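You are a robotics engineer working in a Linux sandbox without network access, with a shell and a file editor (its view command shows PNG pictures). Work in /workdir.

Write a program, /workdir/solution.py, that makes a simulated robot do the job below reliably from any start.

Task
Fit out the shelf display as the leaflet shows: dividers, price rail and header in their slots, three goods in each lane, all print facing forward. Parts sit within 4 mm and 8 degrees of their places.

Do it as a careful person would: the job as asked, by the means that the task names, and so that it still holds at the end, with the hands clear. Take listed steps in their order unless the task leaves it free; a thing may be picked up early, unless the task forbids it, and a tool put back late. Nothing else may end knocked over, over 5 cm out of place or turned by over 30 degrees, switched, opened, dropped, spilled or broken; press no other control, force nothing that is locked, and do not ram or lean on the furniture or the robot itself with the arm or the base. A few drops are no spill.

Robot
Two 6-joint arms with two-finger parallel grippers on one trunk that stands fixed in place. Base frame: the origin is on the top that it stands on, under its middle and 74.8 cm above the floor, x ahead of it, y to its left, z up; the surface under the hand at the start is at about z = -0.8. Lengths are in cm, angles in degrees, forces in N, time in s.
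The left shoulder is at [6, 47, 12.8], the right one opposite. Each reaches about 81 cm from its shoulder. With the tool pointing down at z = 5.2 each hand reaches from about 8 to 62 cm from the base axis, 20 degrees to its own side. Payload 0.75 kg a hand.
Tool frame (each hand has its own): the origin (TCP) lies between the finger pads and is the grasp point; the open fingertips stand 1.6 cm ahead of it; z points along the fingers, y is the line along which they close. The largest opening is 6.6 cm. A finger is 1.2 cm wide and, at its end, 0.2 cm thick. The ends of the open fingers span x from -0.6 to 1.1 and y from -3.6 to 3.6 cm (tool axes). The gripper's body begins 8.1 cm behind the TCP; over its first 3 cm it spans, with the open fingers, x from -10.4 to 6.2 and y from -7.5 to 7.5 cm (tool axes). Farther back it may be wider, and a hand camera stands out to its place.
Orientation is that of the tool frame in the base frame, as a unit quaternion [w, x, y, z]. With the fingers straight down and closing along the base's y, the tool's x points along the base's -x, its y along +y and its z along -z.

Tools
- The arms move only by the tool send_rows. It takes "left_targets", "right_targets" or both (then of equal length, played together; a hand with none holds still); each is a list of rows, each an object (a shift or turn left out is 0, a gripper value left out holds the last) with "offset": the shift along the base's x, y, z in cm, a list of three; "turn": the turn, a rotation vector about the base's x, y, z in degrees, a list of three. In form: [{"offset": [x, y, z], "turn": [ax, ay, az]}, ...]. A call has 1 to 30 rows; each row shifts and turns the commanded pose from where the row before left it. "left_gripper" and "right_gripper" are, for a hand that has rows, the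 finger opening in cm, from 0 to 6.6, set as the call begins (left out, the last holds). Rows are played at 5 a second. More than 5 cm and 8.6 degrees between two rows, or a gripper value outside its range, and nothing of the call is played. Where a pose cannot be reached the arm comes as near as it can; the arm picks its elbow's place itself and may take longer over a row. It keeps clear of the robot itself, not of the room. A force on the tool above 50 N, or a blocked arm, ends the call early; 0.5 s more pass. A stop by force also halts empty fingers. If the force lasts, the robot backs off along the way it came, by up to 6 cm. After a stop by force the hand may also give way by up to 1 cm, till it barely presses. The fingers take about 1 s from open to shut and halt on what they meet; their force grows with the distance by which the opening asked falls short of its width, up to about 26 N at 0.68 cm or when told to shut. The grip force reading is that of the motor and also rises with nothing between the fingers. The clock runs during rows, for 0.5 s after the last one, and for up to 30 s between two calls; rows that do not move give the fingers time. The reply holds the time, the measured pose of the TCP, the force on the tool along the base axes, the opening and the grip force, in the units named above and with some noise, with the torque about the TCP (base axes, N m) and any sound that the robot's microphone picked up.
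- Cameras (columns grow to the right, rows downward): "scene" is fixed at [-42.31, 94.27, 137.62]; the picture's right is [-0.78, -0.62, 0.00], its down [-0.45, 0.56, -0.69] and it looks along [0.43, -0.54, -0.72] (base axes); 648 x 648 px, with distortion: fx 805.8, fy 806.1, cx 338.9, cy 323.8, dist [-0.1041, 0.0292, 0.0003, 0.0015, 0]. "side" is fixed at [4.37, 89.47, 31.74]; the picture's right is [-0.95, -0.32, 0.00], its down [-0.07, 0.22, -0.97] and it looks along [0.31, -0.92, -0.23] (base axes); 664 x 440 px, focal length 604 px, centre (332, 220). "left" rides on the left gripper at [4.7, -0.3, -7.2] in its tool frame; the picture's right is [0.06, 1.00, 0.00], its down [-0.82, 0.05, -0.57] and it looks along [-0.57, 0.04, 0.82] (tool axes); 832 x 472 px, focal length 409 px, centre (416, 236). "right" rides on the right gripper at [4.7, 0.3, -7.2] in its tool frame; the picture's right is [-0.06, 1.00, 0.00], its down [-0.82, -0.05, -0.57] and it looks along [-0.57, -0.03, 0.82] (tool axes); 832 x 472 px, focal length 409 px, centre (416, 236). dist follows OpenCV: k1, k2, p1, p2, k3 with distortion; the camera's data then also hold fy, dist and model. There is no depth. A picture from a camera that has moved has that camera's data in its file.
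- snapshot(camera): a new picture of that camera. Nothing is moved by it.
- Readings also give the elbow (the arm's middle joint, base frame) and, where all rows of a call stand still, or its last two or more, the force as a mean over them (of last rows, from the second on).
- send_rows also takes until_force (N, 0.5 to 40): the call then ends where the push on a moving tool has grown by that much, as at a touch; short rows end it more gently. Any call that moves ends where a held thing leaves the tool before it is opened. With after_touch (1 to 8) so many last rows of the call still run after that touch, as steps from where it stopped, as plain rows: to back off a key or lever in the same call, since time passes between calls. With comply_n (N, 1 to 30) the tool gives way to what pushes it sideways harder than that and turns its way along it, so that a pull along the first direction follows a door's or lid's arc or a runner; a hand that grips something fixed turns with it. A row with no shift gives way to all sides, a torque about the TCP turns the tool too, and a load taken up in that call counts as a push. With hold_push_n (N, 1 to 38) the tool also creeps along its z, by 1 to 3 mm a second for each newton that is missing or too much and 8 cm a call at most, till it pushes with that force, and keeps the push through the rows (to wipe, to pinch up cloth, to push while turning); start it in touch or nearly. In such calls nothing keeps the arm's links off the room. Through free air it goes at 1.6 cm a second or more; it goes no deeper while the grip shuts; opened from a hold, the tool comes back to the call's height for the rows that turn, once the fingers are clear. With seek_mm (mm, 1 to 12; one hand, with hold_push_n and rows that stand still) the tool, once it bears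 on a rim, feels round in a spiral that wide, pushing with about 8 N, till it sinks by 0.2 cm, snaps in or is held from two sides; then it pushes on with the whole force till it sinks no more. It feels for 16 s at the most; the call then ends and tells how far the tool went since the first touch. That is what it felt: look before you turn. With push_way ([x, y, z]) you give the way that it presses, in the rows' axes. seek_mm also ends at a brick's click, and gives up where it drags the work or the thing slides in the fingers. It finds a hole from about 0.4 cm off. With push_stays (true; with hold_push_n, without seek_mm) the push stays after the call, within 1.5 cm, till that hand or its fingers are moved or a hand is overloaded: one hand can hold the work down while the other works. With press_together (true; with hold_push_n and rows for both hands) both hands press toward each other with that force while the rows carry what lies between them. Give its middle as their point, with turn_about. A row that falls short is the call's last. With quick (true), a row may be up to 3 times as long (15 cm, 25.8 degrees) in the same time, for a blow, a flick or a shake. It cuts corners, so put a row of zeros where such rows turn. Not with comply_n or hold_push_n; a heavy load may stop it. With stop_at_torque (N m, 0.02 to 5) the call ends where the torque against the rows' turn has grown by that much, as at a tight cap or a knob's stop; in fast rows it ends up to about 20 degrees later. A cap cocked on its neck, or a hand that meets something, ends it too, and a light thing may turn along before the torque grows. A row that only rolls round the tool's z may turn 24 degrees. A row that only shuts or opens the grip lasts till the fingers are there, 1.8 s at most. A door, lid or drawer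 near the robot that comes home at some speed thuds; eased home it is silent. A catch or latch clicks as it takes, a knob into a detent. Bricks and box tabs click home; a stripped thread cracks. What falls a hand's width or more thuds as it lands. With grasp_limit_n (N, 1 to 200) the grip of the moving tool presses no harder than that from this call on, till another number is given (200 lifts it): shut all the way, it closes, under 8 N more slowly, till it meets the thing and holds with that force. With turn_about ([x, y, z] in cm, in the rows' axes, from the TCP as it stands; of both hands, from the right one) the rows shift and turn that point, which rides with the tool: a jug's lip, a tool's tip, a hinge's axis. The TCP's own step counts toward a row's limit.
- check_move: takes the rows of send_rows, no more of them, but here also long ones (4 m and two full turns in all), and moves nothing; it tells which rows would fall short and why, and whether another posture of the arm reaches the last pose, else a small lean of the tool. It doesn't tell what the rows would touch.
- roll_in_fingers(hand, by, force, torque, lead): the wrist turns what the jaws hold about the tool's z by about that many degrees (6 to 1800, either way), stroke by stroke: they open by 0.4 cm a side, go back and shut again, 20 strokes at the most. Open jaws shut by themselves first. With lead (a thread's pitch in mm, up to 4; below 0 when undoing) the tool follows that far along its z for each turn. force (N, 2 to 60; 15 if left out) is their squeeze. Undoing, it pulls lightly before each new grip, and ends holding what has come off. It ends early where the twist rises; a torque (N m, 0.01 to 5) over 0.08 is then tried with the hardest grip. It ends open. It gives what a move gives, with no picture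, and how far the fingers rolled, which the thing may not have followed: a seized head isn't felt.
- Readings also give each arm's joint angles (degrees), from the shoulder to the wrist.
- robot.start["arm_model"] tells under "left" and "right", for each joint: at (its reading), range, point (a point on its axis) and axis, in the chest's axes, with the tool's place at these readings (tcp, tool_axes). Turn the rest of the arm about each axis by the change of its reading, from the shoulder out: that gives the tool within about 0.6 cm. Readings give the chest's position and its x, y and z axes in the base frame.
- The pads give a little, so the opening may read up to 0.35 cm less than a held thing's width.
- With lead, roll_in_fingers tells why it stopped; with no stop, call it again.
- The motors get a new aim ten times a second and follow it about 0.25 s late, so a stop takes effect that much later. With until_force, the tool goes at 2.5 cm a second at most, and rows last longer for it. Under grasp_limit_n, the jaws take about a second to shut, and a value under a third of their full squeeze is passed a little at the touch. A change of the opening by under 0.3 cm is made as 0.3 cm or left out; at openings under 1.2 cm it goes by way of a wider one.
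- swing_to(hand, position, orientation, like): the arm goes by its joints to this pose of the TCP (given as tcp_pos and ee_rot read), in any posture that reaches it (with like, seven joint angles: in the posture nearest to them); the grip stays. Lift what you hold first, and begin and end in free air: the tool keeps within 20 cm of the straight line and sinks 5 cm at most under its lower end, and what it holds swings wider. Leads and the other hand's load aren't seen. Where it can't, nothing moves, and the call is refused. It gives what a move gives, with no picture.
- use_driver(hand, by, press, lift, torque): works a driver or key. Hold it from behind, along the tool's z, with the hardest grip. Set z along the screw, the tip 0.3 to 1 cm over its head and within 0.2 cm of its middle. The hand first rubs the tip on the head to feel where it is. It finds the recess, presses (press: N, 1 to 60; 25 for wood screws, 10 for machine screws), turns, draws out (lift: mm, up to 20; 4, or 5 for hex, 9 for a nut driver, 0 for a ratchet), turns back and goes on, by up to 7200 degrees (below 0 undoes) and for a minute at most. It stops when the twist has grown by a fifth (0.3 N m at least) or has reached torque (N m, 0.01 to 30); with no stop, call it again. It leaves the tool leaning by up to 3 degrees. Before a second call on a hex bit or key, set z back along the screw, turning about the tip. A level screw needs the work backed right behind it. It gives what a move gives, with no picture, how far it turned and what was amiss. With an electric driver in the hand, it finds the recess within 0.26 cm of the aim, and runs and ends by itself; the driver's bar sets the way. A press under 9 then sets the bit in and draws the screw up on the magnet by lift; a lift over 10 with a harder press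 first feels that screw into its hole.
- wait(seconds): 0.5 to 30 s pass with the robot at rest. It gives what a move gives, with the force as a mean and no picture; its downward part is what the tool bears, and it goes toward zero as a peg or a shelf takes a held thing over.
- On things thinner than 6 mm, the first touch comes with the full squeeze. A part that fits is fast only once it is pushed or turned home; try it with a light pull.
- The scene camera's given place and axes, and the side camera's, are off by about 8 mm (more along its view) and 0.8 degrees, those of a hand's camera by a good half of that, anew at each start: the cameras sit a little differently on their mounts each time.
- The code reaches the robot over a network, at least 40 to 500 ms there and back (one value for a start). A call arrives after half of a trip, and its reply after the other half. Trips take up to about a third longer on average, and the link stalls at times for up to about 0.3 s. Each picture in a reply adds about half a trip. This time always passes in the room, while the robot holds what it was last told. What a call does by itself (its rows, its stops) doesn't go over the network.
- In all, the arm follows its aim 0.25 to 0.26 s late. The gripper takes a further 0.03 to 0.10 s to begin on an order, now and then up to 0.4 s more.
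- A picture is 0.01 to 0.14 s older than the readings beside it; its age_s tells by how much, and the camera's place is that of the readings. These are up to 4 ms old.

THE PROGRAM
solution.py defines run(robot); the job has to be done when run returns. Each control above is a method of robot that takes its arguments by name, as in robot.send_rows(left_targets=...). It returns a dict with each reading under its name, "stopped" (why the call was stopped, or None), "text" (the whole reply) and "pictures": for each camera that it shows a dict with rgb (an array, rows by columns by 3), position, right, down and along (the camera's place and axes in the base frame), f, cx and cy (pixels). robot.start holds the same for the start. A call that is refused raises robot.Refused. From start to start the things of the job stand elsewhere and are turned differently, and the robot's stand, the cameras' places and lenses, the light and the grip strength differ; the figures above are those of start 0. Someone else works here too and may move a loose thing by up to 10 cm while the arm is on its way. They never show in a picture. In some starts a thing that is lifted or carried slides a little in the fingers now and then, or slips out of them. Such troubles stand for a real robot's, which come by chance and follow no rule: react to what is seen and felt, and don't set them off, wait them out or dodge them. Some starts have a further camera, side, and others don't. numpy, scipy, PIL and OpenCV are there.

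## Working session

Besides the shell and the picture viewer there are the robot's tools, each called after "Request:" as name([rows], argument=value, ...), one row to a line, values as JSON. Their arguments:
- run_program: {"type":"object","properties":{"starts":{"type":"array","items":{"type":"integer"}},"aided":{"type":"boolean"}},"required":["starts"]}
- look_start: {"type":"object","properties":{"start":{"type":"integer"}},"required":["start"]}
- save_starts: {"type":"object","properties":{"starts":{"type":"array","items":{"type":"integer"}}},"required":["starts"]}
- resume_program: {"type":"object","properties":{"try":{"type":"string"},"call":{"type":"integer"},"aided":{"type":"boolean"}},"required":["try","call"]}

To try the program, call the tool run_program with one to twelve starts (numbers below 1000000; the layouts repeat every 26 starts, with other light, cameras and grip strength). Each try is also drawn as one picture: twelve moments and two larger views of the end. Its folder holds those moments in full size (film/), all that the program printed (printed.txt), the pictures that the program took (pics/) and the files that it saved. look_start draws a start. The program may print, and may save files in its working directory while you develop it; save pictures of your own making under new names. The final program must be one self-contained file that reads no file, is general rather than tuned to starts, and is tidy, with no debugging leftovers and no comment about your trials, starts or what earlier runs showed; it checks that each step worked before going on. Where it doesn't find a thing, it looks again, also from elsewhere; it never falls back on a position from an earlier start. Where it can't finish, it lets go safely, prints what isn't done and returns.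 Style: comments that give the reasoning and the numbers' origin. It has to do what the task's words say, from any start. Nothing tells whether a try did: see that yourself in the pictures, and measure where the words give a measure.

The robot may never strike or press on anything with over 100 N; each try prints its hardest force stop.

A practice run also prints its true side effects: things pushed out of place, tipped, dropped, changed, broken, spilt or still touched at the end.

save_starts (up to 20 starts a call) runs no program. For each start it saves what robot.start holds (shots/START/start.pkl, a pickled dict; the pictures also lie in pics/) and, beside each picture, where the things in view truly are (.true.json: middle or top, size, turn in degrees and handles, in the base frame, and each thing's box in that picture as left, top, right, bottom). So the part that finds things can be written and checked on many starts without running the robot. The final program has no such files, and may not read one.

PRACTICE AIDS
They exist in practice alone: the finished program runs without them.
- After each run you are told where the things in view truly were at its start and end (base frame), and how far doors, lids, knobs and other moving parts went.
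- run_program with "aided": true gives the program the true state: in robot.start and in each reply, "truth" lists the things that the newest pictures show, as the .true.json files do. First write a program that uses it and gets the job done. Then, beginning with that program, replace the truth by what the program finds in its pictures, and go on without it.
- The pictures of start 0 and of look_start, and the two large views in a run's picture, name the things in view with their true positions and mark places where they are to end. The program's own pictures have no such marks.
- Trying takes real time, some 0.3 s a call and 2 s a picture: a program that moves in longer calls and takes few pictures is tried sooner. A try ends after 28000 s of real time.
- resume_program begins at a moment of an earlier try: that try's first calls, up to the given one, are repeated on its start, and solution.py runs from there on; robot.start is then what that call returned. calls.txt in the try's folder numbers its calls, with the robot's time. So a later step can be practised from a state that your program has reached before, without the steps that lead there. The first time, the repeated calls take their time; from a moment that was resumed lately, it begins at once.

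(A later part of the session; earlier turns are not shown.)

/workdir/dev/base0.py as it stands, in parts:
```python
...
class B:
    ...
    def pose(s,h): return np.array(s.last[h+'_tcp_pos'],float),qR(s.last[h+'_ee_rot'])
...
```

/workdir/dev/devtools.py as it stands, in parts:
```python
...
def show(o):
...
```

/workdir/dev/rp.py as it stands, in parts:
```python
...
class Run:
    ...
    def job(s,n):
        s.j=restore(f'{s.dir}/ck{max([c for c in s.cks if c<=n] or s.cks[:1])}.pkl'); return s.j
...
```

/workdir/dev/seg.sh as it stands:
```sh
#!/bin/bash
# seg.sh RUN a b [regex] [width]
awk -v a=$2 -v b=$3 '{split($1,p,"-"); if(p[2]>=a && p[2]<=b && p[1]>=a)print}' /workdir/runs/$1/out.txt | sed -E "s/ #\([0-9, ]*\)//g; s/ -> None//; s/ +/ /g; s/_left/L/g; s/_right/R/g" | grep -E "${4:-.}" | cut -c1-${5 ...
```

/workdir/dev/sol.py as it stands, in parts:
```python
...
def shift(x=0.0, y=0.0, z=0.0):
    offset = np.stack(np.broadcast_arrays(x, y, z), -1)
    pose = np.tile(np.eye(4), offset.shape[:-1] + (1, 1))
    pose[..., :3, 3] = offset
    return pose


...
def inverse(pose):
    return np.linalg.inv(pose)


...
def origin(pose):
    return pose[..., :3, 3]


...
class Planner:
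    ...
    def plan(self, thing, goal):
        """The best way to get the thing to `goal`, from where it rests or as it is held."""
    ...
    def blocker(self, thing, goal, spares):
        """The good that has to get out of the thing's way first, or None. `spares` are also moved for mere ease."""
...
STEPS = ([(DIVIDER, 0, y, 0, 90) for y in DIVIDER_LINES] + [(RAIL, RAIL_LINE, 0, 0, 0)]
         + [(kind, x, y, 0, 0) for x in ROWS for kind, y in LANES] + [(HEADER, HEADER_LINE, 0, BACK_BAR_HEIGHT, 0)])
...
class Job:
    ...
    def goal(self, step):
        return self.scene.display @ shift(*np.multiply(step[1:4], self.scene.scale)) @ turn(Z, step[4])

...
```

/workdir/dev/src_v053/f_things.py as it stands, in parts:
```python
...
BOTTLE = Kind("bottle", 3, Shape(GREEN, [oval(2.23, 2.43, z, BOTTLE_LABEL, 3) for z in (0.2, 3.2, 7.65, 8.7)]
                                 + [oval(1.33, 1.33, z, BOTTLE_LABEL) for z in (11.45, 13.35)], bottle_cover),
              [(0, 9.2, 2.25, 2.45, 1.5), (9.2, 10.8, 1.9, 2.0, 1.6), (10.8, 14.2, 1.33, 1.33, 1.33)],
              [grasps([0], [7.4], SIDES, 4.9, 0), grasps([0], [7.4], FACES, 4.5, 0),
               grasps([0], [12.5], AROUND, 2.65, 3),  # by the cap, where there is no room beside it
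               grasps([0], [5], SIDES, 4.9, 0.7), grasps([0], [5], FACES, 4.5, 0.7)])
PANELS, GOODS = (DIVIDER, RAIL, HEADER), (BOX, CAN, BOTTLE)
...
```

```bash
cd /workdir/dev; ./seg.sh 053_start3 1057 1075 'locate box|plan|blocker|SETB' 200 | head -30; cat rp.py; grep -n "def grasps" -A48 src/f_things.py
```

```text
1060-1060 locate box<29.99 -7.20 5.42 h3.6 l58.4> [1057R,1060R] [35] -> [0.683,0.574,0.094,True] <29.57 -7.18 5.50 h5.6 l57.2> (0.7s)
1060-1060 locate box<29.57 -7.18 5.50 h5.6 l57.2> [1057R,1060R] [35] -> [0.683,0.579,0.093,True] <29.55 -7.19 5.48 h5.1 l57.2> 
1060-1060 locate box<34.91 -3.57 1.44 h6.1 l0.0> [1057R,1060R] [35] -> [0.618,0.584,-0.001,True] <34.84 -3.58 1.44 h6.1 l0.0> 
1060-1060 plan box<29.55 -7.19 5.48 h5.1 l57.2> <29.62 -3.98 1.45 h4.9 l0.0> -> [inf,None,None,None] 
1060-1060 plan box<29.55 -7.19 5.48 h5.1 l57.2> <29.62 -3.98 1.45 h4.9 l0.0> -> [7.851,[right,<-0.00 -0.43 5.84 h90.0 l120.0>,4.772,0.062],<14.39 -5.47 -0.21 h23.3 l0.0>,[right,<0.00 0.35 5.89 h0.0 l1
1060-1060 blocker box<29.55 -7.19 5.48 h5.1 l57.2> <29.62 -3.98 1.45 h4.9 l0.0> [bottle<30.40 -39.51 -0.05 h110.4 l0.0>,can<44.81 -17.32 -0.03 h149.2 l0.0>,box<29.55 -7.19 5.48 h5.1 l57.2>] -> box<34.
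1064-1064 locate box<34.91 -3.57 1.44 h6.1 l0.0> [1062R,1064R] [35] -> [0.475,0.536,0.001,True] <34.87 -3.58 1.37 h6.1 l0.0> 
1064-1064 locate box<40.30 -2.97 1.56 h5.5 l0.0> [1062R,1064R] [35] -> [0.574,0.555,0.001,True] <40.14 -3.05 1.52 h5.6 l0.0> 
1064-1064 locate box<29.55 -7.19 5.48 h5.1 l57.2> [1062R,1064R] [35] -> [0.578,0.620,0.005,True] <29.57 -7.12 5.30 h4.8 l57.2> 
1064-1064 plan box<34.87 -3.58 1.37 h6.1 l0.0> <14.82 11.08 -0.21 h-172.7 l0.0> -> [inf,[left,<0.78 0.00 7.62 h0.0 l120.0>,5.395,0.000],None,None] 
1064-1064 plan box<34.87 -3.58 1.37 h6.1 l0.0> <12.31 11.82 -0.21 h-94.1 l0.0> -> [inf,[left,<0.78 0.00 7.62 h0.0 l120.0>,5.395,0.000],None,None] 
1064-1064 plan box<34.87 -3.58 1.37 h6.1 l0.0> <12.02 14.85 -0.21 h106.2 l0.0> -> [inf,[left,<0.78 0.00 7.62 h0.0 l120.0>,5.395,0.000],None,None] 
1064-1064 plan box<34.87 -3.58 1.37 h6.1 l0.0> <10.74 15.55 -0.21 h53.8 l0.0> -> [inf,[left,<0.78 0.00 7.62 h0.0 l120.0>,5.395,0.000],None,None] 
1064-1064 plan box<34.87 -3.58 1.37 h6.1 l0.0> <10.23 17.02 -0.21 h66.8 l0.0> -> [inf,[left,<0.78 0.00 7.62 h0.0 l120.0>,5.395,0.000],None,None] 
1064-1064 plan box<34.87 -3.58 1.37 h6.1 l0.0> <9.27 16.00 -0.21 h-31.9 l0.0> -> [inf,[left,<0.78 0.00 7.62 h0.0 l120.0>,5.395,0.000],None,None] 
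1064-1064 plan box<34.87 -3.58 1.37 h6.1 l0.0> <36.56 -25.18 -0.21 h34.0 l0.0> -> [inf,[left,<0.78 0.00 7.62 h0.0 l120.0>,5.395,0.000],None,None] 
1064-1064 plan box<34.87 -3.58 1.37 h6.1 l0.0> <10.80 -13.33 -0.21 h44.3 l0.0> -> [inf,[left,<0.78 0.00 7.62 h0.0 l120.0>,5.395,0.000],None,None] 
1064-1064 plan box<34.87 -3.58 1.37 h6.1 l0.0> <14.82 11.08 -0.21 h-172.7 l0.0> -> [inf,[left,<0.78 0.00 7.62 h0.0 l120.0>,5.395,0.000],None,None] 
1069-1069 locate box<29.55 -7.19 5.48 h5.1 l57.2> [1067R,1069R] [35] -> [0.617,0.578,0.043,True] <29.64 -7.28 5.62 h4.4 l59.2> (0.7s)
1069-1069 locate box<29.64 -7.28 5.62 h4.4 l59.2> [1067R,1069R] [35] -> [0.622,0.588,0.040,True] <29.61 -7.26 5.63 h4.0 l59.2> 
1069-1069 locate box<34.87 -3.58 1.37 h6.1 l0.0> [1067R,1069R] [35] -> [0.547,0.541,-0.002,True] <34.82 -3.53 1.42 h6.0 l0.0> 
1069-1069 plan box<29.61 -7.26 5.63 h4.0 l59.2> <29.62 -3.98 1.45 h4.9 l0.0> -> [inf,None,None,None] 
1069-1069 plan box<29.61 -7.26 5.63 h4.0 l59.2> <29.62 -3.98 1.45 h4.9 l0.0> -> [8.361,[right,<-0.00 -0.43 5.84 h90.0 l120.0>,4.772,0.062],<14.76 3.11 -0.21 h50.1 l0.0>,[right,<0.00 0.22 5.94 h90.0 l1
1069-1069 blocker box<29.61 -7.26 5.63 h4.0 l59.2> <29.62 -3.98 1.45 h4.9 l0.0> [bottle<30.40 -39.51 -0.05 h110.4 l0.0>,can<44.81 -17.32 -0.03 h149.2 l0.0>,box<29.61 -7.26 5.63 h4.0 l59.2>] -> box<34.
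1073-1073 locate box<34.87 -3.58 1.37 h6.1 l0.0> [1071R,1073R] [35] -> [0.514,0.582,0.001,True] <34.87 -3.49 1.40 h5.7 l0.0> 
1073-1073 locate box<40.30 -2.97 1.56 h5.5 l0.0> [1071R,1073R] [35] -> [0.650,0.573,-0.001,True] <40.17 -2.90 1.50 h5.3 l0.0> 
1073-1073 locate box<29.61 -7.26 5.63 h4.0 l59.2> [1071R,1073R] [35] -> [0.613,0.617,0.007,True] <29.59 -7.14 5.45 h4.1 l59.2> 
1073-1073 plan box<34.87 -3.49 1.40 h5.7 l0.0> <14.44 9.12 -0.21 h105.8 l0.0> -> [inf,[left,<0.78 0.00 7.62 h0.0 l120.0>,5.395,0.000],None,None] 
1073-1073 plan box<34.87 -3.49 1.40 h5.7 l0.0> <14.57 12.50 -0.21 h-175.3 l0.0> -> [inf,[left,<0.78 0.00 7.62 h0.0 l120.0>,5.395,0.000],None,None] 
1073-1073 plan box<34.87 -3.49 1.40 h5.7 l0.0> <12.20 9.19 -0.21 h-131.9 l0.0> -> [inf,[left,<0.78 0.00 7.62 h0.0 l120.0>,5.395,0.000],None,None] 
"""Replay helpers: rebuild views and truth of a finished run."""
import sys,pickle,glob,re,os
sys.path.insert(0,'/workdir/dev')
import sol
from sol import *
from devtools import *
from vw import sheet
class Run:
    def __init__(s,run):
        s.dir=f'/workdir/runs/{run}'; s.log={n:(name,a,r) for n,name,a,r in pickle.load(open(s.dir+'/log.pkl','rb'))}
        s.cks=sorted(int(re.findall(r'ck(\d+)',f)[0]) for f in glob.glob(s.dir+'/ck*.pkl'))
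    def job(s,n):
        s.j=restore(f'{s.dir}/ck{max([c for c in s.cks if c<=n] or s.cks[:1])}.pkl'); return s.j
    def reading(s,n):
        while 'left_tcp_pos' not in s.log[n][2]: n-=1
        return s.log[n][2]
    def view(s,n):
        side=s.log[n][1]['camera']; sc=s.j.scene; arm=[a for a in sc.arms if a.side==side][0]; arm.link.reading=s.reading(n)
        f=f'{s.dir}/own/{n:03d}_{side}.png'; rgb=np.ascontiguousarray(cv2.imread(f)[...,::-1]); PATHS[finger(rgb)]=f
        P=arm.read_tool@arm.given_mount
        return View(arm,dict(rgb=rgb,position=origin(P),right=P[:3,0],down=P[:3,1],along=P[:3,2]),arm.gap,sc.other(arm).solids())
    def truth(s,n,kind=None):
        return [t for t in s.log[n][2].get('truth') or [] if kind is None or NAMES.get(t['name'])==kind]
def overlay(v,things,screens=(),crop=False,z=2,reach=.3):
    im=cv2.resize(np.clip(v.rgb*1.2,0,255).astype(np.uint8),None,fx=z,fy=z); allp=[]
    P=lambda q:tuple(((q+.5)*z-.5).round().astype(int).tolist())
    for t in things:
        pts=place(t.pose,t.kind.shape.outline(origin(inverse(t.pose)@v.pose)/t.scale)[0]*t.scale); pts=v.project(pts[v.sees(pts,screens)]); allp+=list(pts)
        for q in pts: cv2.circle(im,P(q),2,(0,255,255),-1)
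    if crop:
        if allp: lo=np.maximum(np.min(allp,0)-35,0).astype(int)*z; hi=(np.max(allp,0)+35).astype(int)*z; im=im[lo[1]:hi[1],lo[0]:hi[0]]
        f=min(1,400/max(im.shape)); im=cv2.resize(im,None,fx=f,fy=f,interpolation=cv2.INTER_AREA)
    return im
def frame(R):
    """truth -> calibrated frame, from what is seated at the end"""
    j=R.job(9999); S=j.scene; P=[];Q=[];W=[]
    for st in STEPS:
        if st not in j.done: continue
        g=j.goal(st); c=place(g,[[0,0,(st[0].bottom+st[0].height)/2*S.scale]])[0]
        for n in sorted(R.log,reverse=True):
            T=[t for t in R.truth(n,st[0].name) if norm(c-t['centre'])<2.2 and t['tilt']<2]
            if T: break
        if T: P.append(c);Q.append(T[0]['centre']);W.append([1,1,1] if st[0] in (DIVIDER,RAIL) else [0,0,1])
    P=np.array(P);Q=np.array(Q); C=shift(*P.mean(0))
    f=lambda x:C@motion(x)@inverse(C)
    return f(least_squares(lambda x:np.r_[((place(f(x),Q)-P)*W).ravel(),x[3:]*.02],np.zeros(6),loss='cauchy',f_scale=.1).x)
def parse(s):
    x,y,z,h,l=map(float,re.findall(r'-?[\d.]+',s)); return shift(x,y,z)@turn(Z,h)
98:def grasps(along, heights, spins, width, cost):
99-    """Grasps as rows of the pads' y and z, the hand's spin and tilt, the width between the pads and a cost.
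100-
101-    The hand tilts about the line along which the pads close, so they stay flat on the part.
102-    """
103-    y, z, spin, tilt = grid(along, heights, spins, np.arange(-90, 91, 10))
104-    return np.c_[y, z, spin, tilt, np.full(len(y), width), cost + (y / 6)**2]
105-
106-
107-class Kind:
108-    """What is the same for all parts of one sort."""
109-
110-    def __init__(self, name, count, shape, blocks, grasp_rows):
111-        self.name, self.count, self.shape, self.fallen_shape = name, count, shape, shape
112-        self.blocks = np.array(blocks, float)  # each: z range, half sizes in x and y, rounding
113-        self.bottom, self.height = self.blocks[0, 0], self.blocks[-1, 1]
114-        self.grasps = np.vstack(grasp_rows)
115-
116-
117-class Panel(Kind):
118-    """A sheet 3 mm thick with two tabs 2 cm wide, `tab_place` to either side of its middle."""
119-
120-    def __init__(self, name, count, tint, length, height, tab_place, tab_length, grasp_rows, cover=lambda x, y, z: 1.0):
121-        inner, outer, tip = tab_place - 1, tab_place + 1, 0.1 - tab_length
122-        half = [(inner, 0), (inner, tip), (outer, tip), (outer, 0), (length / 2, 0), (length / 2, height)]
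123-        rim = half + [(-y, z) for y, z in half[::-1]]
124-        rings = [[(x, y, z) for y, z in rim] for x in (-0.15, 0.15)]
125-        blocks = [(-tab_length, height, 0.15, length / 2, 0)]
126-        super().__init__(name, count, Shape(tint, rings, cover), blocks, grasp_rows)
127-        self.fallen_shape = Shape(LYING_WHITE if tint == WHITE else tint, rings, cover)
128-        # Lying flat, it is taken by its rim: by its top and bottom edges, or by the sides of a tab, where the fingers
129-        # keep 3 mm off the sheet. Each way: y and z, the pads' turn in the sheet's plane, their width and a cost.
130-        self.rim_grasps = ([(y, height / 2, 90, height, (y / 4)**2) for y in (-2.5, 0, 2.5) if height < WIDEST]
131-                           + [(y, -0.9, 0, 2, 1) for y in (-tab_place, tab_place)])
132-
133-
134-# Spins of the hand: the pads on a part's front and back, on its sides, or any way round it.
135-FACES, SIDES, AROUND = (90, -90), (0, 180), np.arange(0, 360, 15)
136-HOVER = 0.4  # fingertips wait so far over a lying panel's middle: half its thickness, and the error in its height
137-# Panels are pinched just under their top edge. Goods are best taken above their middle, so that they hang upright.
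138-DIVIDER = Panel("divider", 4, WHITE, 15.4, 5.0, 5.0, 1.1, [grasps(np.linspace(-6, 6, 7), [3.4], FACES, 0.3, 0)])
139-RAIL = Panel("price rail", 1, YELLOW, 20.4, 2.8, LANE, 1.1, [grasps(np.linspace(-8.8, 8.8, 9), [1.7], FACES, 0.3, 0)])
140-# The header's long tabs would cant in their slots if it were lifted from beyond them.
141-HEADER = Panel("header", 1, RED, 20.4, 17.0, LANE, 3.0, [grasps(np.linspace(-6, 6, 7), [15.2], FACES, 0.3, 0)],
142-               header_cover)
143-BOX_CORNERS = ((2.3, -2.6), (2.3, 2.6), (-2.3, 2.6), (-2.3, -2.6))
144-BOX = Kind("box", 3, Shape(BLUE, [[(x, y, z) for x, y in BOX_CORNERS] for z in (0, 10)], box_cover),
145-           [(0, 10, 2.3, 2.6, 0)],
146-           [grasps([0], [7.3], SIDES, 5.2, 0), grasps([0], [7.3], FACES, 4.6, 0),
--
226:    def grasps(self, standing=True):
227-        """The ways to take the thing: the tool's pose in its frame, the width between the pads and a cost.
228-
229-        With `standing`, these are only the ways by which a good can be stood on its foot.
230-        """
231-        y, z, spin, tilt, width, cost = self.kind.grasps.T
232-        poses = shift(0, y * self.scale, z * self.scale) @ turn(Z, spin) @ turn(Y, 180 - tilt) @ shift(*-PAD)
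233-        centres, radii = hand_balls(poses, width)
234-        usable = ((centres[..., Z] - radii).min(-1) > 0.5) | (self.kind in PANELS or not standing)
235-        # The hand's body has to pass the thing's far end. The balls around it stand out by half a cm.
236-        room = room_among(self.solids(shift()), centres[:, radii > 0], radii[radii > 0])
237-        usable &= room > (0 if self.kind in PANELS else -0.5)
238-        if self.kind in PANELS or not self.fallen:
239-            ways = list(zip(poses[usable], width[usable] * self.scale, cost[usable]))
240-            return ways + self.rim_grasps() if self.fallen else ways
241-        # A lying good may have to be taken above its middle, where the fingertips can't get down beside it.
242-        # The farther from its centre of weight it is taken, the likelier it swings down.
243-        body, lying = self.kind.blocks[0, 1], 60 < lean(self.pose) < 120
244-        foot_up = shift(z=body * self.scale) @ turn(X, 180)
245-        ends = [(shift(), z, usable), (foot_up, body - z, usable & (z < body) & (not standing))]
246-        return [(end @ poses[k] @ shift(*(self.pose @ end @ poses[k])[Z, :3] * [up, 0, up]), width[k] * self.scale,
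247-                 2 * up + ((height[k] - 5.5) / 2)**2)
248-                for up in (0, 0.5, 1.3 if self.kind is BOX else 0.7)[:3 if lying else 1]
249-                for end, height, chosen in ends for k in np.flatnonzero(chosen)]
250-
251-    def rim_grasps(self):
252-        """The ways to take a panel by its rim, from either face, with the fingertips still just over it."""
253-        return [(shift(0, y * self.scale, z * self.scale) @ turn(X, roll + spin) @ turn(Y, face + tilt)
254-                 @ shift(*-TIP) @ shift(z=-HOVER), width * self.scale, cost + (tilt / 15)**2)
255-                for y, z, roll, width, cost in self.kind.rim_grasps
256-                for spin, face, tilt in itertools.product(SIDES, FACES, (-15, 0, 15))]
257-
258-    def points(self, count=40, pose=None):
259-        return place(self.pose if pose is None else pose, self.shape.points[:count] * self.scale)
260-
261-    def outline(self, pose):
262-        """A few dozen points along the thing's edges."""
263-        return place(pose, self.kind.shape.rim * self.scale)
264-
265-    def matcher(self, views, screens, slack=0.0):
266-        """A function that tells for poses, from -1 to 1, how well the colours in the views bear them out.
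267-
268-        Without `slack` the poses are to be near the present one. With it they may be anywhere,
269-        and count as right if they are within about that many cm.
270-        """
271-        shape = self.shape
272-        cover = shape.cover.clip(0.1, 0.9)
273-        # Log odds against a background that has the tint in one pixel of ten.
274-        plain, tinted = np.log([(1 - cover) / 0.9, cover / 0.1]) / np.log(9)
```

```bash
cd /workdir/dev; ./seg.sh 053_start8 690 1360 ' (convey|blocker|make_out|siding) ' 190 | head -60
```

```text
 691-695 convey bottle<40.09 -16.71 14.13 h-5.6 l1.3> <33.90 7.85 0.54 h11.1 l0.0> -> !! Setback('dev drop') 
 742-742 make_out bottle<29.89 0.34 1.23 h-116.6 l84.4> [736L,738L,740L,742L] -> True (5.6s)
 784-784 make_out can<41.59 2.02 12.38 h143.6 l176.5> [778R,780L,782R,784L] -> True (3.7s)
 784-784 convey box<41.20 -3.82 0.40 h6.7 l0.0> <41.11 -3.54 0.54 h11.1 l0.0> -> !! Setback('there is no way to get a box to its place') 
 803-803 blocker box<41.27 -3.93 0.48 h6.8 l0.0> <41.11 -3.54 0.54 h11.1 l0.0> [9] -> box<36.76 -4.74 0.50 h10.8 l0.0> 
 808-808 siding box<36.69 -4.77 0.47 h11.4 l0.0> <36.69 -4.77 0.47 h11.4 l0.0> <41.27 -3.93 0.48 h6.8 l0.0> <41.11 -3.54 0.54 h11.1 l0.0> -> <33.01 -25.00 -0.99 h-30.0 l0.0> (1.0s)
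 808-818 convey box<36.69 -4.77 0.47 h11.4 l0.0> <33.01 -25.00 -0.99 h-30.0 l0.0> 
 818-831 convey box<36.70 -4.76 14.91 h11.2 l0.4> <33.01 -25.00 -0.99 h-30.0 l0.0> (0.9s)
 838-860 convey box<41.27 -3.92 0.50 h5.8 l0.0> <41.11 -3.54 0.54 h11.1 l0.0> 
 877-895 convey bottle<38.66 9.43 0.51 h10.6 l0.0> <38.69 8.79 0.54 h11.1 l0.0> 
 904-923 convey bottle<38.46 9.32 0.53 h13.7 l0.0> <38.69 8.79 0.54 h11.1 l0.0> 
 937-956 convey bottle<38.61 9.36 0.47 h11.3 l0.0> <38.69 8.79 0.54 h11.1 l0.0> 
 965-986 convey box<41.11 -3.94 0.39 h10.9 l0.0> <41.11 -3.54 0.54 h11.1 l0.0> 
 996-1015 convey bottle<38.61 9.47 0.50 h8.7 l0.0> <38.69 8.79 0.54 h11.1 l0.0> 
1020-1038 convey bottle<38.65 9.45 0.50 h12.7 l0.0> <38.69 8.79 0.54 h11.1 l0.0> 
1043-1059 convey bottle<38.43 9.41 0.52 h10.1 l0.0> <38.69 8.79 0.54 h11.1 l0.0> 
1064-1084 convey bottle<38.57 9.42 0.48 h8.6 l0.0> <38.69 8.79 0.54 h11.1 l0.0> 
1089-1108 convey bottle<38.63 9.49 0.50 h11.2 l0.0> <38.69 8.79 0.54 h11.1 l0.0> 
1113-1133 convey bottle<38.43 9.42 0.51 h11.2 l0.0> <38.69 8.79 0.54 h11.1 l0.0> 
1138-1157 convey bottle<38.62 9.47 0.52 h13.7 l0.0> <38.69 8.79 0.54 h11.1 l0.0> 
1162-1180 convey bottle<38.29 9.43 0.54 h8.0 l0.0> <38.69 8.79 0.54 h11.1 l0.0> 
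1185-1203 convey bottle<38.43 9.46 0.53 h13.5 l0.0> <38.69 8.79 0.54 h11.1 l0.0> 
1208-1228 convey bottle<38.55 9.50 0.52 h7.0 l0.0> <38.69 8.79 0.54 h11.1 l0.0> 
1233-1251 convey bottle<38.38 9.45 0.50 h7.6 l0.0> <38.69 8.79 0.54 h11.1 l0.0> 
1268-1268 blocker can<40.25 1.79 0.99 h5.5 l9.9> <39.90 2.62 0.54 h11.1 l0.0> [7] -> bottle<28.32 -0.73 2.80 h24.5 l87.2> 
1272-1272 siding bottle<28.25 -0.79 2.80 h27.3 l86.6> <28.25 -0.79 2.80 h27.3 l86.6> <40.25 1.79 0.99 h5.5 l9.9> <39.90 2.62 0.54 h11.1 l0.0> -> <44.72 -18.73 -0.99 h-126.4 l0.0> (2.2s)
1272-1272 convey bottle<28.25 -0.79 2.80 h27.3 l86.6> <44.72 -18.73 -0.99 h-126.4 l0.0> -> !! Setback('there is no way to get a bottle to its place') 
1277-1277 blocker box<41.36 -4.76 0.70 h8.1 l0.0> <41.11 -3.54 0.54 h11.1 l0.0> [8] -> can<40.25 1.79 0.99 h5.5 l9.9> 
1282-1282 siding can<40.29 1.78 1.00 h5.5 l9.8> <40.29 1.78 1.00 h5.5 l9.8> <41.36 -4.76 0.70 h8.1 l0.0> <41.11 -3.54 0.54 h11.1 l0.0> -> <13.73 2.52 -0.99 h-81.9 l0.0> (1.8s)
1282-1294 convey can<40.29 1.78 1.00 h5.5 l9.8> <13.73 2.52 -0.99 h-81.9 l0.0> (1.4s)
1294-1307 convey can<40.33 1.62 12.96 h5.8 l4.9> <13.73 2.52 -0.99 h-81.9 l0.0> (1.3s)
1316-1336 convey box<41.44 -4.08 0.54 h12.1 l0.0> <41.11 -3.54 0.54 h11.1 l0.0> 
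1348-1348 blocker can<11.77 -19.32 -0.87 h-83.8 l0.0> <39.90 2.62 0.54 h11.1 l0.0> [7] -> bottle<28.23 -0.66 2.89 h22.5 l91.4> 
1352-1352 siding bottle<28.23 -0.54 2.90 h22.7 l91.3> <28.23 -0.54 2.90 h22.7 l91.3> <11.77 -19.32 -0.87 h-83.8 l0.0> <39.90 2.62 0.54 h11.1 l0.0> -> <41.90 -17.74 -0.99 h165.3 l0.0> (2.3s)
1352-1352 convey bottle<28.23 -0.54 2.90 h22.7 l91.3> <41.90 -17.74 -0.99 h165.3 l0.0> -> !! Setback('there is no way to get a bottle to its place') 
1357-1357 blocker can<11.77 -19.24 -0.86 h-83.8 l0.0> <39.90 2.62 0.54 h11.1 l0.0> [7] -> bottle<28.23 -0.54 2.90 h22.7 l91.3> 
```

```bash
cd /workdir/dev; cat src/k_work.py; cat m_all.py
```

```text
# ---------------------------------------------------------------------------
# Handling the parts.
# ---------------------------------------------------------------------------

# Grip forces in N. The box is a light carton, so it gets less than the 7 N that dent soft things. Can and bottle
# are firm and heavier, and would swivel in so light a grip. The panels are solid and get all that the fingers have.
SQUEEZE = {BOX: 6, CAN: 18, BOTTLE: 18, **dict.fromkeys(PANELS, 200)}
RIM_SQUEEZE = 55  # N times cm: edge to edge, a panel is squeezed the less the wider it is, so that it does not buckle
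# Where to try a panel's tabs, across and along the slots, in steps as wide as their bevelled tips forgive.
PROBES = ((0, 0), (0, 0), (0.2, 0), (-0.2, 0), (0, 0.25), (0, -0.25), (0.4, 0), (-0.4, 0),
          *itertools.product((0.2, -0.2), (0.25, -0.25)), (0, 0.5), (0, -0.5))


class Worker:
    def __init__(self, scene, mover):
        self.scene, self.mover = scene, mover

    def overhead(self, arm, tool):
        """The tool pose straight above `tool` that is higher than the goods, or the highest that the arm can have."""
        scene, tools = self.scene, shift(z=np.arange(22.0)) @ tool
        joints = np.nan_to_num(arm.joints_for(tools))
        rooms = arm.room(joints, scene.obstacles(arm.load), arm.gap)
        possible = np.cumprod((joint_room(joints) > 0) & (rooms > min(rooms[0], 1) - 0.4)).sum()
        centres, radii = hand_balls(tools, arm.gap, arm.load_balls)
        clear = np.minimum((centres[..., Z] - radii).min(-1) - origin(scene.bench)[Z] - BOTTLE.height * scene.scale,
                           room_among(scene.parts(arm.load), centres, radii))
        return tools[min(max(possible - 1, 0), (clear < MARGIN).sum())]

    def come_over(self, arm, tool):
        top = self.overhead(arm, tool)
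        self.mover.make_room(arm, blend(tool, top, [0, 0.5, 1]))
        self.mover.go(arm, arm.joints_for(top))

    def rise(self, arm):
        """Lift the hand straight up, slowly as long as it is among other things."""
        start, top = arm.tool, self.overhead(arm, arm.tool)
        if stride(start, top) > 5:
            arm.glide(shift(z=4) @ start, 0.6, free=False)
        if stride(start, top) > 0:
            arm.glide(top, 1.5, free=False)

    def close_on(self, thing, grip):
        arm, before = grip.arm, grip.arm.gap
        arm.grip(0, grasp_limit_n=RIM_SQUEEZE / grip.width if by_rim(thing, grip) else SQUEEZE[thing.kind])
        if not arm.grips(grip.width):
            arm.grip(before)
            raise Setback(f"the fingers found no hold on a {thing.kind.name}")
        arm.load, arm.hold = thing, squared(inverse(arm.tool) @ thing.pose, grip.grasp)
        arm.grip_used, arm.tipped = grip, 0.0
        thing.tumbled &= thing.kind in GOODS or by_rim(thing, grip)

    def recover(self):
        """After a setback, feel what the hands still hold and lift them clear."""
        arms = self.scene.arms
        arms[0].link.call("wait", seconds=1.5)  # fingers that have lost their load shut within this time
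        for arm in arms:
            if arm.load is not None and not arm.grips(arm.grip_used.width):
                self.scene.lose(arm.load)
                arm.load = None
        for arm in arms:
            with suppress(Setback):
                self.rise(arm)

    def last_look(self, arm, thing):
        """Check from just before the thing that it is still there; this also cancels the arm's own error."""
        view, screens, known = self.mover.snap(arm), self.scene.screens(thing), thing.pose
        if view.sees(thing.outline(known), screens).mean() > 0.2:
            if thing.fit([view], MEASURED, screens) < 0.9 * thing.least_agreement or apart(thing.pose, known) > 0.9:
                thing.pose = known
                raise Setback(f"a {thing.kind.name} has moved")

    def take(self, thing, grip):
        """Come down over the thing, look at it once more from 3.5 cm above its top, and grip it."""
        arm, tool = grip.arm, thing.pose @ grip.grasp
        # The fingers open so far that they have as much room to the thing as to its neighbours.
        gaps = np.minimum(grip.width + np.array([1.7, 1.25, 0.8]), WIDEST)
        rooms = arm.room(arm.joints_for(np.array([tool] * 3)), self.scene.obstacles(thing), gaps)
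        arm.grip(gaps[np.minimum(rooms, (gaps - grip.width) / 2).argmax()])
        self.come_over(arm, tool)
        height = thing.outline(thing.pose)[:, Z].max() + 3.5 - origin(tool)[Z]
        if origin(arm.tool)[Z] > origin(tool)[Z] + height + 1:
            arm.glide(shift(z=height) @ tool, 1.5)
        self.last_look(arm, thing)
        tool = thing.pose @ grip.grasp
        if thing.kind in GOODS or not thing.fallen:
            thing.home = thing.pose
        way = np.eye(3)[Z] - tool[Z, Y] * tool[:3, Y]  # along the pads, as steeply as can be
        arm.settle(shift(*way / way[Z] * min(height - 1, origin(arm.tool)[Z] - origin(tool)[Z])) @ tool, within=0.2)
        arm.settle(tool)
        if by_rim(thing, grip):  # to get hold of so low a rim, the fingertips have to bear on what it lies on
            arm.glide(tool @ shift(z=HOVER + 0.5), 0.2, free=False)
        self.close_on(thing, grip)

    def pick(self, thing, grip):
        self.take(thing, grip)
        self.rise(grip.arm)
        if thing.fallen:  # taken off its middle, it may swing down
            self.check_hold(grip.arm)

    def nudge(self, good, grip, goal):
        """Shift a good that stands nearly right. Over so short a way, the arm's own errors cancel."""
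        change = goal @ inverse(good.pose)
        self.take(good, grip)
        self.land(grip.arm, change @ good.home)

    def release(self, arm, pose):
        """Open only a little, as the goods in a lane stand about 5 mm apart."""
        gap = arm.grip_used.width + (1.3 if arm.load.kind in PANELS else 0.7)
        arm.load.pose, arm.load = pose, None
        arm.grip(gap)

    def hand_over(self, thing, plan):
        giver, taker = plan.first.arm, plan.second.arm
        tool = plan.station @ inverse(giver.hold)
        self.mover.make_room(giver, tool[None])
        self.mover.go(giver, giver.joints_for(tool))
        self.check_hold(giver)
        self.mover.go(taker, taker.joints_for(thing.pose @ plan.second.grasp @ shift(z=-BACK_OFF)))
        self.last_look(taker, thing)
        taker.grip(2.0)
        taker.settle(thing.pose @ plan.second.grasp)
        self.close_on(thing, plan.second)
        self.release(giver, thing.pose)
        giver.glide(giver.tool @ shift(z=-BACK_OFF), 0.8, free=False)

    def watch(self, arm, points, tools):
        """Have the other hand look at the arm's load, from where it won't be in the way of these tool poses."""
        thing, other = arm.load, self.scene.other(arm)
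        keep_off = [solid.grown(1) for tool in tools for solid in arm.solids(arm.joints_for(tool))]
        front = heading(thing.pose) + 180
        for spread in (50 if thing.kind in GOODS else 180, 180):
            if views := self.mover.look(other, points, (17, 36), elevation=(15, 60), subject=thing, keep_off=keep_off,
                                        azimuth=(front - spread, front + spread)):
                return views
        return []

    def measure_hold(self, arm, views, carried=True):
        """Find how the load sits in the hand. It can slide and swivel between the pads, but do little else."""
        thing, hold = arm.load, squared(arm.hold, arm.grip_used.grasp)
        pads, slides, flat = inverse(hold) @ shift(*PAD), np.array([0, -1.3, 1.3]), thing.kind in PANELS
        # A sheet's faces lie truer between the pads than a good does, and its rim less so.
        tilt = 1.5 if by_rim(thing, arm.grip_used) else 0.1 if flat else 0.4
        sunk, free = (likely_steps([0.6, 0.06, 0.6, tilt, swivel, 0.4], pads) for swivel in (0.5, 6))
        sunk[:3, Y] *= 0.15 if flat else 1
        # Mostly a load just sinks a little, so anything else has to fit clearly better. The hand's own camera,
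        # which looks along the load, can't tell that alone.
        guesses = [(sunk, shift(z=slides)), (free, shift(y=slides) if flat else shift(z=slides))]
        if carried:  # only on the way can it have swung far
            guesses.append((free, pads @ turn(Y, np.arange(-84, 85, 12)) @ inverse(pads)))
        needed = thing.least_agreement
        for spread, starts in guesses if len(views) > 1 else guesses[:1]:
            thing.pose = arm.tool @ hold
            edges = thing.locate(views, spread, self.scene.screens(thing), starts).edges
            if edges > needed:
                arm.hold, needed = inverse(arm.tool) @ thing.pose, edges + 0.08
        thing.pose = arm.tool @ arm.hold

    def check_hold(self, arm):
        self.measure_hold(arm, [self.mover.snap(arm)] + self.watch(arm, arm.load.outline(arm.load.pose), []))

    def bring(self, arm, goal, entry):
        """Carry the load to `entry`, above its goal, and measure its hold. Gives the arms that see it."""
        thing, tool = arm.load, goal @ inverse(arm.hold)

        def insist_on_hold():  # or else the hand may no longer fit where it was to go
            if stride(tool, goal @ inverse(arm.hold)) > 3:
                raise Setback(f"the {thing.kind.name} has swivelled in the fingers")

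        self.come_over(arm, shift(z=origin(goal)[Z] - origin(entry)[Z]) @ entry @ inverse(arm.hold))
        if thing.kind in GOODS and arm.tipped > 18:  # its weight may have swung it out over what stands below
            self.check_hold(arm)
            insist_on_hold()
        arm.glide(entry @ inverse(arm.hold), 1.5)
        points = np.vstack([thing.outline(thing.pose), thing.outline(goal)])
        views = self.watch(arm, points, [tool, self.overhead(arm, tool)]) + [self.mover.snap(arm)]
        self.measure_hold(arm, views)
        insist_on_hold()
        return [view.arm for view in views]

    def put(self, arm, pose, within=0.12):
        arm.settle(pose @ inverse(arm.hold), origin(arm.hold), within)

    def roomiest(self, good, goal):
        """The pose near `goal` at which the good keeps farthest from its neighbours, as they really stand."""
        x, y = grid(*[np.linspace(-0.6, 0.6, 13)] * 2)
        skin = place(shift(x, y, 0.5) @ goal, good.kind.shape.edges[::3, :3] * good.scale)
        # Brushing past another good does no harm, while landing on the rim of a panel stops it.
        cramp = sum(np.exp(-solid.distance(skin).min(-1) / 0.25) * (4 if solid.half.min() < 1 else 1)
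                    for solid in self.scene.screens(good) if solid.distance(origin(goal)) < 6)
        return (shift(x, y) @ goal)[np.argmin(cramp + 0.3 * (x**2 + y**2))]

    def set_down(self, arm, goal):
        """Stand the load at `goal`. It comes down where there is most room and moves over only at the last."""
        scene, good = self.scene, arm.load
        spot, ahead = self.roomiest(good, goal), -2.0 * scene.display[:2, X] * (apart(goal, scene.display) < 10)
        # Until its hold has been measured, it keeps ahead of the row behind it, or above a row on either side.
        entry = shift(*ahead, 7.5) @ spot
        if room_among(scene.parts(good), good.outline(entry), 0) < 0.3:
            ahead, entry = 0 * ahead, shift(z=good.kind.height * good.scale + 1) @ spot
        self.bring(arm, goal, entry)
        self.put(arm, shift(*0.2 * ahead, 5.8) @ spot, 0.2)  # just over the dividers
        self.put(arm, shift(z=3.5) @ spot)  # just over the price rail
        self.put(arm, shift(z=0.8) @ spot, 0.5)
        self.land(arm, goal)

    def land(self, arm, goal):
        """Aim while the good still hangs free, then go a little past the touch, so that it is not dropped."""
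        self.put(arm, shift(z=0.4) @ goal)
        self.lower(arm, goal, -0.15)
        self.release(arm, goal)
        self.rise(arm)

    def let_down(self, arm, clearing):
        """The last resort for a load that can't be put anywhere as it is held: lower it till it rests, and let go."""
        with suppress(Setback):
            self.come_over(arm, clearing)
        tools, solids = shift(z=-np.arange(0, 45, 0.25)) @ arm.tool, self.scene.around(arm)
        joints = np.nan_to_num(arm.joints_for(tools))
        rooms = np.minimum(arm.room(joints, solids, arm.gap), room_among(solids, arm.load.outline(tools @ arm.hold), 0))
        arm.glide(tools[np.argmin((rooms > 0.2) & (joint_room(joints) > 0))], 0.6, free=False)
        self.release(arm, arm.load.pose)
        self.rise(arm)

    def insert(self, arm, goal):
        """Feel for the slots with a panel's tabs and press it home."""
        panel = arm.load
        tab = -panel.kind.bottom * panel.scale
        # It comes down a little aside: a divider ends 1 mm before the back bar, and the others pass the dividers' ends.
        aside = self.scene.display[:3, X] * (1 if panel.kind is HEADER else -1)
        beside = shift(*0.6 * aside) @ goal @ shift(0.6 * (panel.kind is DIVIDER))
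        watchers = self.bring(arm, goal, beside @ shift(z=tab + 1.7))
        # The cameras may misjudge its height by half a tab. Beside the slots the tabs are sure to land on top,
        # so the height that is felt there is the one to count from.
        self.touch_down(arm, beside @ shift(z=tab))
        goal, landed = goal @ shift(z=difference(goal, panel.pose)[Z] - tab), origin(arm.tool)[Z]
        for misses, spot in enumerate(goal @ shift(*np.transpose(PROBES))):
            arm.glide(shift(z=max(tab + 1 - difference(goal, panel.pose)[Z], 0)) @ arm.tool, 0.5, free=False)
            self.put(arm, shift(*0.45 * aside) @ spot @ shift(z=tab + 0.6), 0.2)
            if misses:  # they may have changed the hold, which shows truly only once the arm no longer presses
                self.measure_again(arm, watchers)
            if hand_balls(spot @ inverse(arm.hold), arm.gap)[0][:, Z].min() < origin(beside)[Z] - 0.2:
                raise Setback(f"the {panel.kind.name} has slid so far up that the fingertips would land first")
            self.put(arm, spot @ shift(z=tab + 0.35), 0.08)
            self.lower(arm, spot, tab - 0.75)
            if (difference(goal, panel.pose)[Z] < tab - 0.3 and self.press_home(arm, spot, watchers)
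                    and origin(arm.tool)[Z] < landed - 0.75 * tab):
                arm.glide(arm.tool, free=False)
                self.release(arm, panel.pose)
                self.rise(arm)
                return
        raise Setback(f"the tabs of the {panel.kind.name} miss their slots")

    def touch_down(self, arm, pose):
        """Lower the load past `pose` until the hand clearly stays behind its aim, which tells that it stands."""
        self.put(arm, pose @ shift(z=0.6), 0.2)
        for depth in (0.55, 0.85):
            self.lower(arm, pose, -depth)
            if difference(pose, arm.load.pose)[Z] > 0.15 - depth:
                return
        raise Setback(f"the tabs of the {arm.load.kind.name} are not felt where they should be")

    def lower(self, arm, pose, height):
        """Aim the load at this height over `pose`. The arm presses with some 15 N for each cm that it falls short."""
        arm.glide(pose @ shift(z=height) @ inverse(arm.hold), 0.2, free=False)

    def measure_again(self, arm, watchers):
        self.measure_hold(arm, [self.mover.snap(each) for each in watchers], carried=False)

    def press_home(self, arm, goal, watchers):
        """Press the panel down until the cameras see it seated; tells whether its tabs are well in."""
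        panel = arm.load
        for press in (0.5, 0.8):  # a harder press would only slide it in the fingers
            self.lower(arm, goal, -press)
            self.measure_again(arm, watchers)
            standing_out = (panel.outline(panel.pose) - panel.outline(goal))[:, Z].max()
            if not 0.25 < standing_out < 0.6:  # seated, or a tab stands on top, where pressing can't help
                break
        return standing_out < 0.6
def main(robot):
    adv=Job.advance; rec=Worker.recover
    def advance(job,step):
        save(job,f'ck{robot.n}.pkl'); print('CK',robot.n,show(step),'t',robot.t)
        adv(job,step)
        if step in job.done: print('OFF',step[0].name,difference(job.goal(step),job.done[step].pose))
    def recover(w):
        print('SETBACK',robot.n,sys.exc_info()[1]); rec(w)
    Job.advance=advance; Worker.recover=recover
    Thing.placed=False; trace(sol)
    if robot.start['t']>1:
        R=open('/workdir/dev/resume.txt').read().split()
        job=restore(f'/workdir/runs/{R[0]}/ck{R[1]}.pkl',robot); job.scene.arms[0].link.reading=robot.start; robot.n=int(R[1])
        Job.__new__=lambda c,*a:job; Job.__init__=lambda *a:None; Finder.survey=lambda f:None
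    sol.run(robot)
```

```bash
cd /workdir/dev; sed -n 146,225p src/f_things.py; cat > t70.py <<'E'
from rp import *
R=Run('053_start8')
for n in (790,1275):
    j=R.job(n); S=j.scene
    b=[t for t in S.things if t.kind is BOTTLE and t.fallen][0]; g=j.goal(STEPS[9])
    print(n,show(inverse(S.display)@b.pose),origin(inverse(S.display)@b.pose@shift(z=13)).round(1),show(j.planner.plan(b,g)),show(j.planner.blocker(b,g,[])))
    S.things=[t for t in S.things if t is b or t.kind in PANELS]; print(show(j.planner.plan(b,g)))
E
python3 t70.py
```

```text
           [grasps([0], [7.3], SIDES, 5.2, 0), grasps([0], [7.3], FACES, 4.6, 0),
            grasps([0], [5, 8.5], SIDES, 5.2, 0.7), grasps([0], [5, 8.5], FACES, 4.6, 0.7)])
CAN_PROFILE = ((2.4, 0.03), (2.38, 0.27), (2.34, 4.3), (2.34, 10.1), (2.4, 11.7), (2.4, 11.97))
CAN = Kind("can", 3, Shape(ORANGE, [oval(radius, radius, z, CAN_LABEL) for radius, z in CAN_PROFILE], can_cover),
           [(0, 12, 2.4, 2.4, 2.4)], [grasps([0], [9.7], AROUND, 4.8, 0), grasps([0], [6, 10.6], AROUND, 4.8, 0.7)])
CAN.shape.pierce(origin(turn(Z, np.arange(30, 360, 60)) @ shift(0.9, 0, 11.97)), 0.15)  # they show how it is turned
BOTTLE = Kind("bottle", 3, Shape(GREEN, [oval(2.23, 2.43, z, BOTTLE_LABEL, 3) for z in (0.2, 3.2, 7.65, 8.7)]
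                                 + [oval(1.33, 1.33, z, BOTTLE_LABEL) for z in (11.45, 13.35)], bottle_cover),
              [(0, 9.2, 2.25, 2.45, 1.5), (9.2, 10.8, 1.9, 2.0, 1.6), (10.8, 14.2, 1.33, 1.33, 1.33)],
              [grasps([0], [7.4], SIDES, 4.9, 0), grasps([0], [7.4], FACES, 4.5, 0),
               grasps([0], [12.5], AROUND, 2.65, 3),  # by the cap, where there is no room beside it
               grasps([0], [5], SIDES, 4.9, 0.7), grasps([0], [5], FACES, 4.5, 0.7)])
PANELS, GOODS = (DIVIDER, RAIL, HEADER), (BOX, CAN, BOTTLE)


def likely_steps(sizes, frame=shift()):
    """How far a pose may be off, as six rows of a shift and a turn, in the axes of a frame on the part."""
    axes = frame[:3, :3].T
    return np.diag(sizes) @ np.block([[axes, 0 * axes], [np.radians(np.cross(origin(frame), axes)), axes]])


# What a part rests on leaves it few ways to be off, and that steadies each fit.
STANDING = likely_steps([1.5, 1.5, 0.15, 0.05, 0.05, 15])
SLOTTED = likely_steps([1, 1, 0.2, 0.2, 1, 5])
MEASURED = likely_steps([0.3, 0.3, 0.05, 0.05, 0.1, 1])


def squared(hold, grasp):
    """The hold, mended so that the part lies flat on the pads and midway between them, as it did in `grasp`."""
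    tipped = np.degrees(np.cross(hold[:3, :3] @ grasp[:3, Y], [0, 1, 0]))
    hold = shift(*PAD) @ motion(np.r_[0, 0, 0, tipped]) @ shift(*-PAD) @ hold
    return shift(y=origin(inverse(grasp))[Y] - origin(hold)[Y]) @ hold


# How well a part's edges and colours fit the pictures, how much worse its colours would fit
# if it faced another way, and the verdict.
Sighting = namedtuple("Sighting", "edges colour lead found")


class Thing:
    def __init__(self, kind, pose, scale, tumbled=False):
        self.kind, self.pose, self.scale = kind, pose, scale
        self.home = pose  # where it last stood
        self.sure = False  # whether it has been seen so well that its front is certain
        self.placed = False  # whether it has been seen right in its place, where the next row will hide its print
        self.tumbled = tumbled  # whether it has fallen, so that it may be the other way up than it seems
        self.suspect = False  # whether it may have moved since it was last measured

    @property
    def fallen(self):
        return lean(self.pose) > 5 if self.kind in GOODS else self.tumbled

    @property
    def shape(self):
        return self.kind.fallen_shape if self.tumbled else self.kind.shape

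    @property
    def least_agreement(self):
        # A part's edges agree by 0.45 and more, those of other things in its place by 0.3 at most.
        # With its lit top turned away, a good lacks its clearest edges.
        return 0.24 if self.kind in GOODS and lean(self.pose) > 60 else 0.33

    @property
    def middle(self):
        """From the thing's foot to its middle."""
        return shift(z=self.shape.points[:, Z].mean() * self.scale)

    @property
    def flips(self):
        """The thing as it is, and end for end."""
        return self.middle @ turn(X, [0, 180]) @ inverse(self.middle)

    def solids(self, pose=None):
        pose = self.pose if pose is None else pose
        return [Solid.spanning(pose, (-a, a), (-b, b), (low, high), rounding)
                for low, high, a, b, rounding in self.kind.blocks * self.scale]

    def balls(self, pose):
        return np.vstack([solid.balls() for solid in self.solids(pose)])

790 <-7.19 -1.11 2.22 h15.6 l85.0> [5.3 2.5 3.4] [inf,None,None,None] None
[inf,None,None,None]
1275 <-7.21 -1.10 2.27 h16.2 l86.6> [5.3 2.5 3. ] [inf,None,None,None] None
[inf,None,None,None]
```

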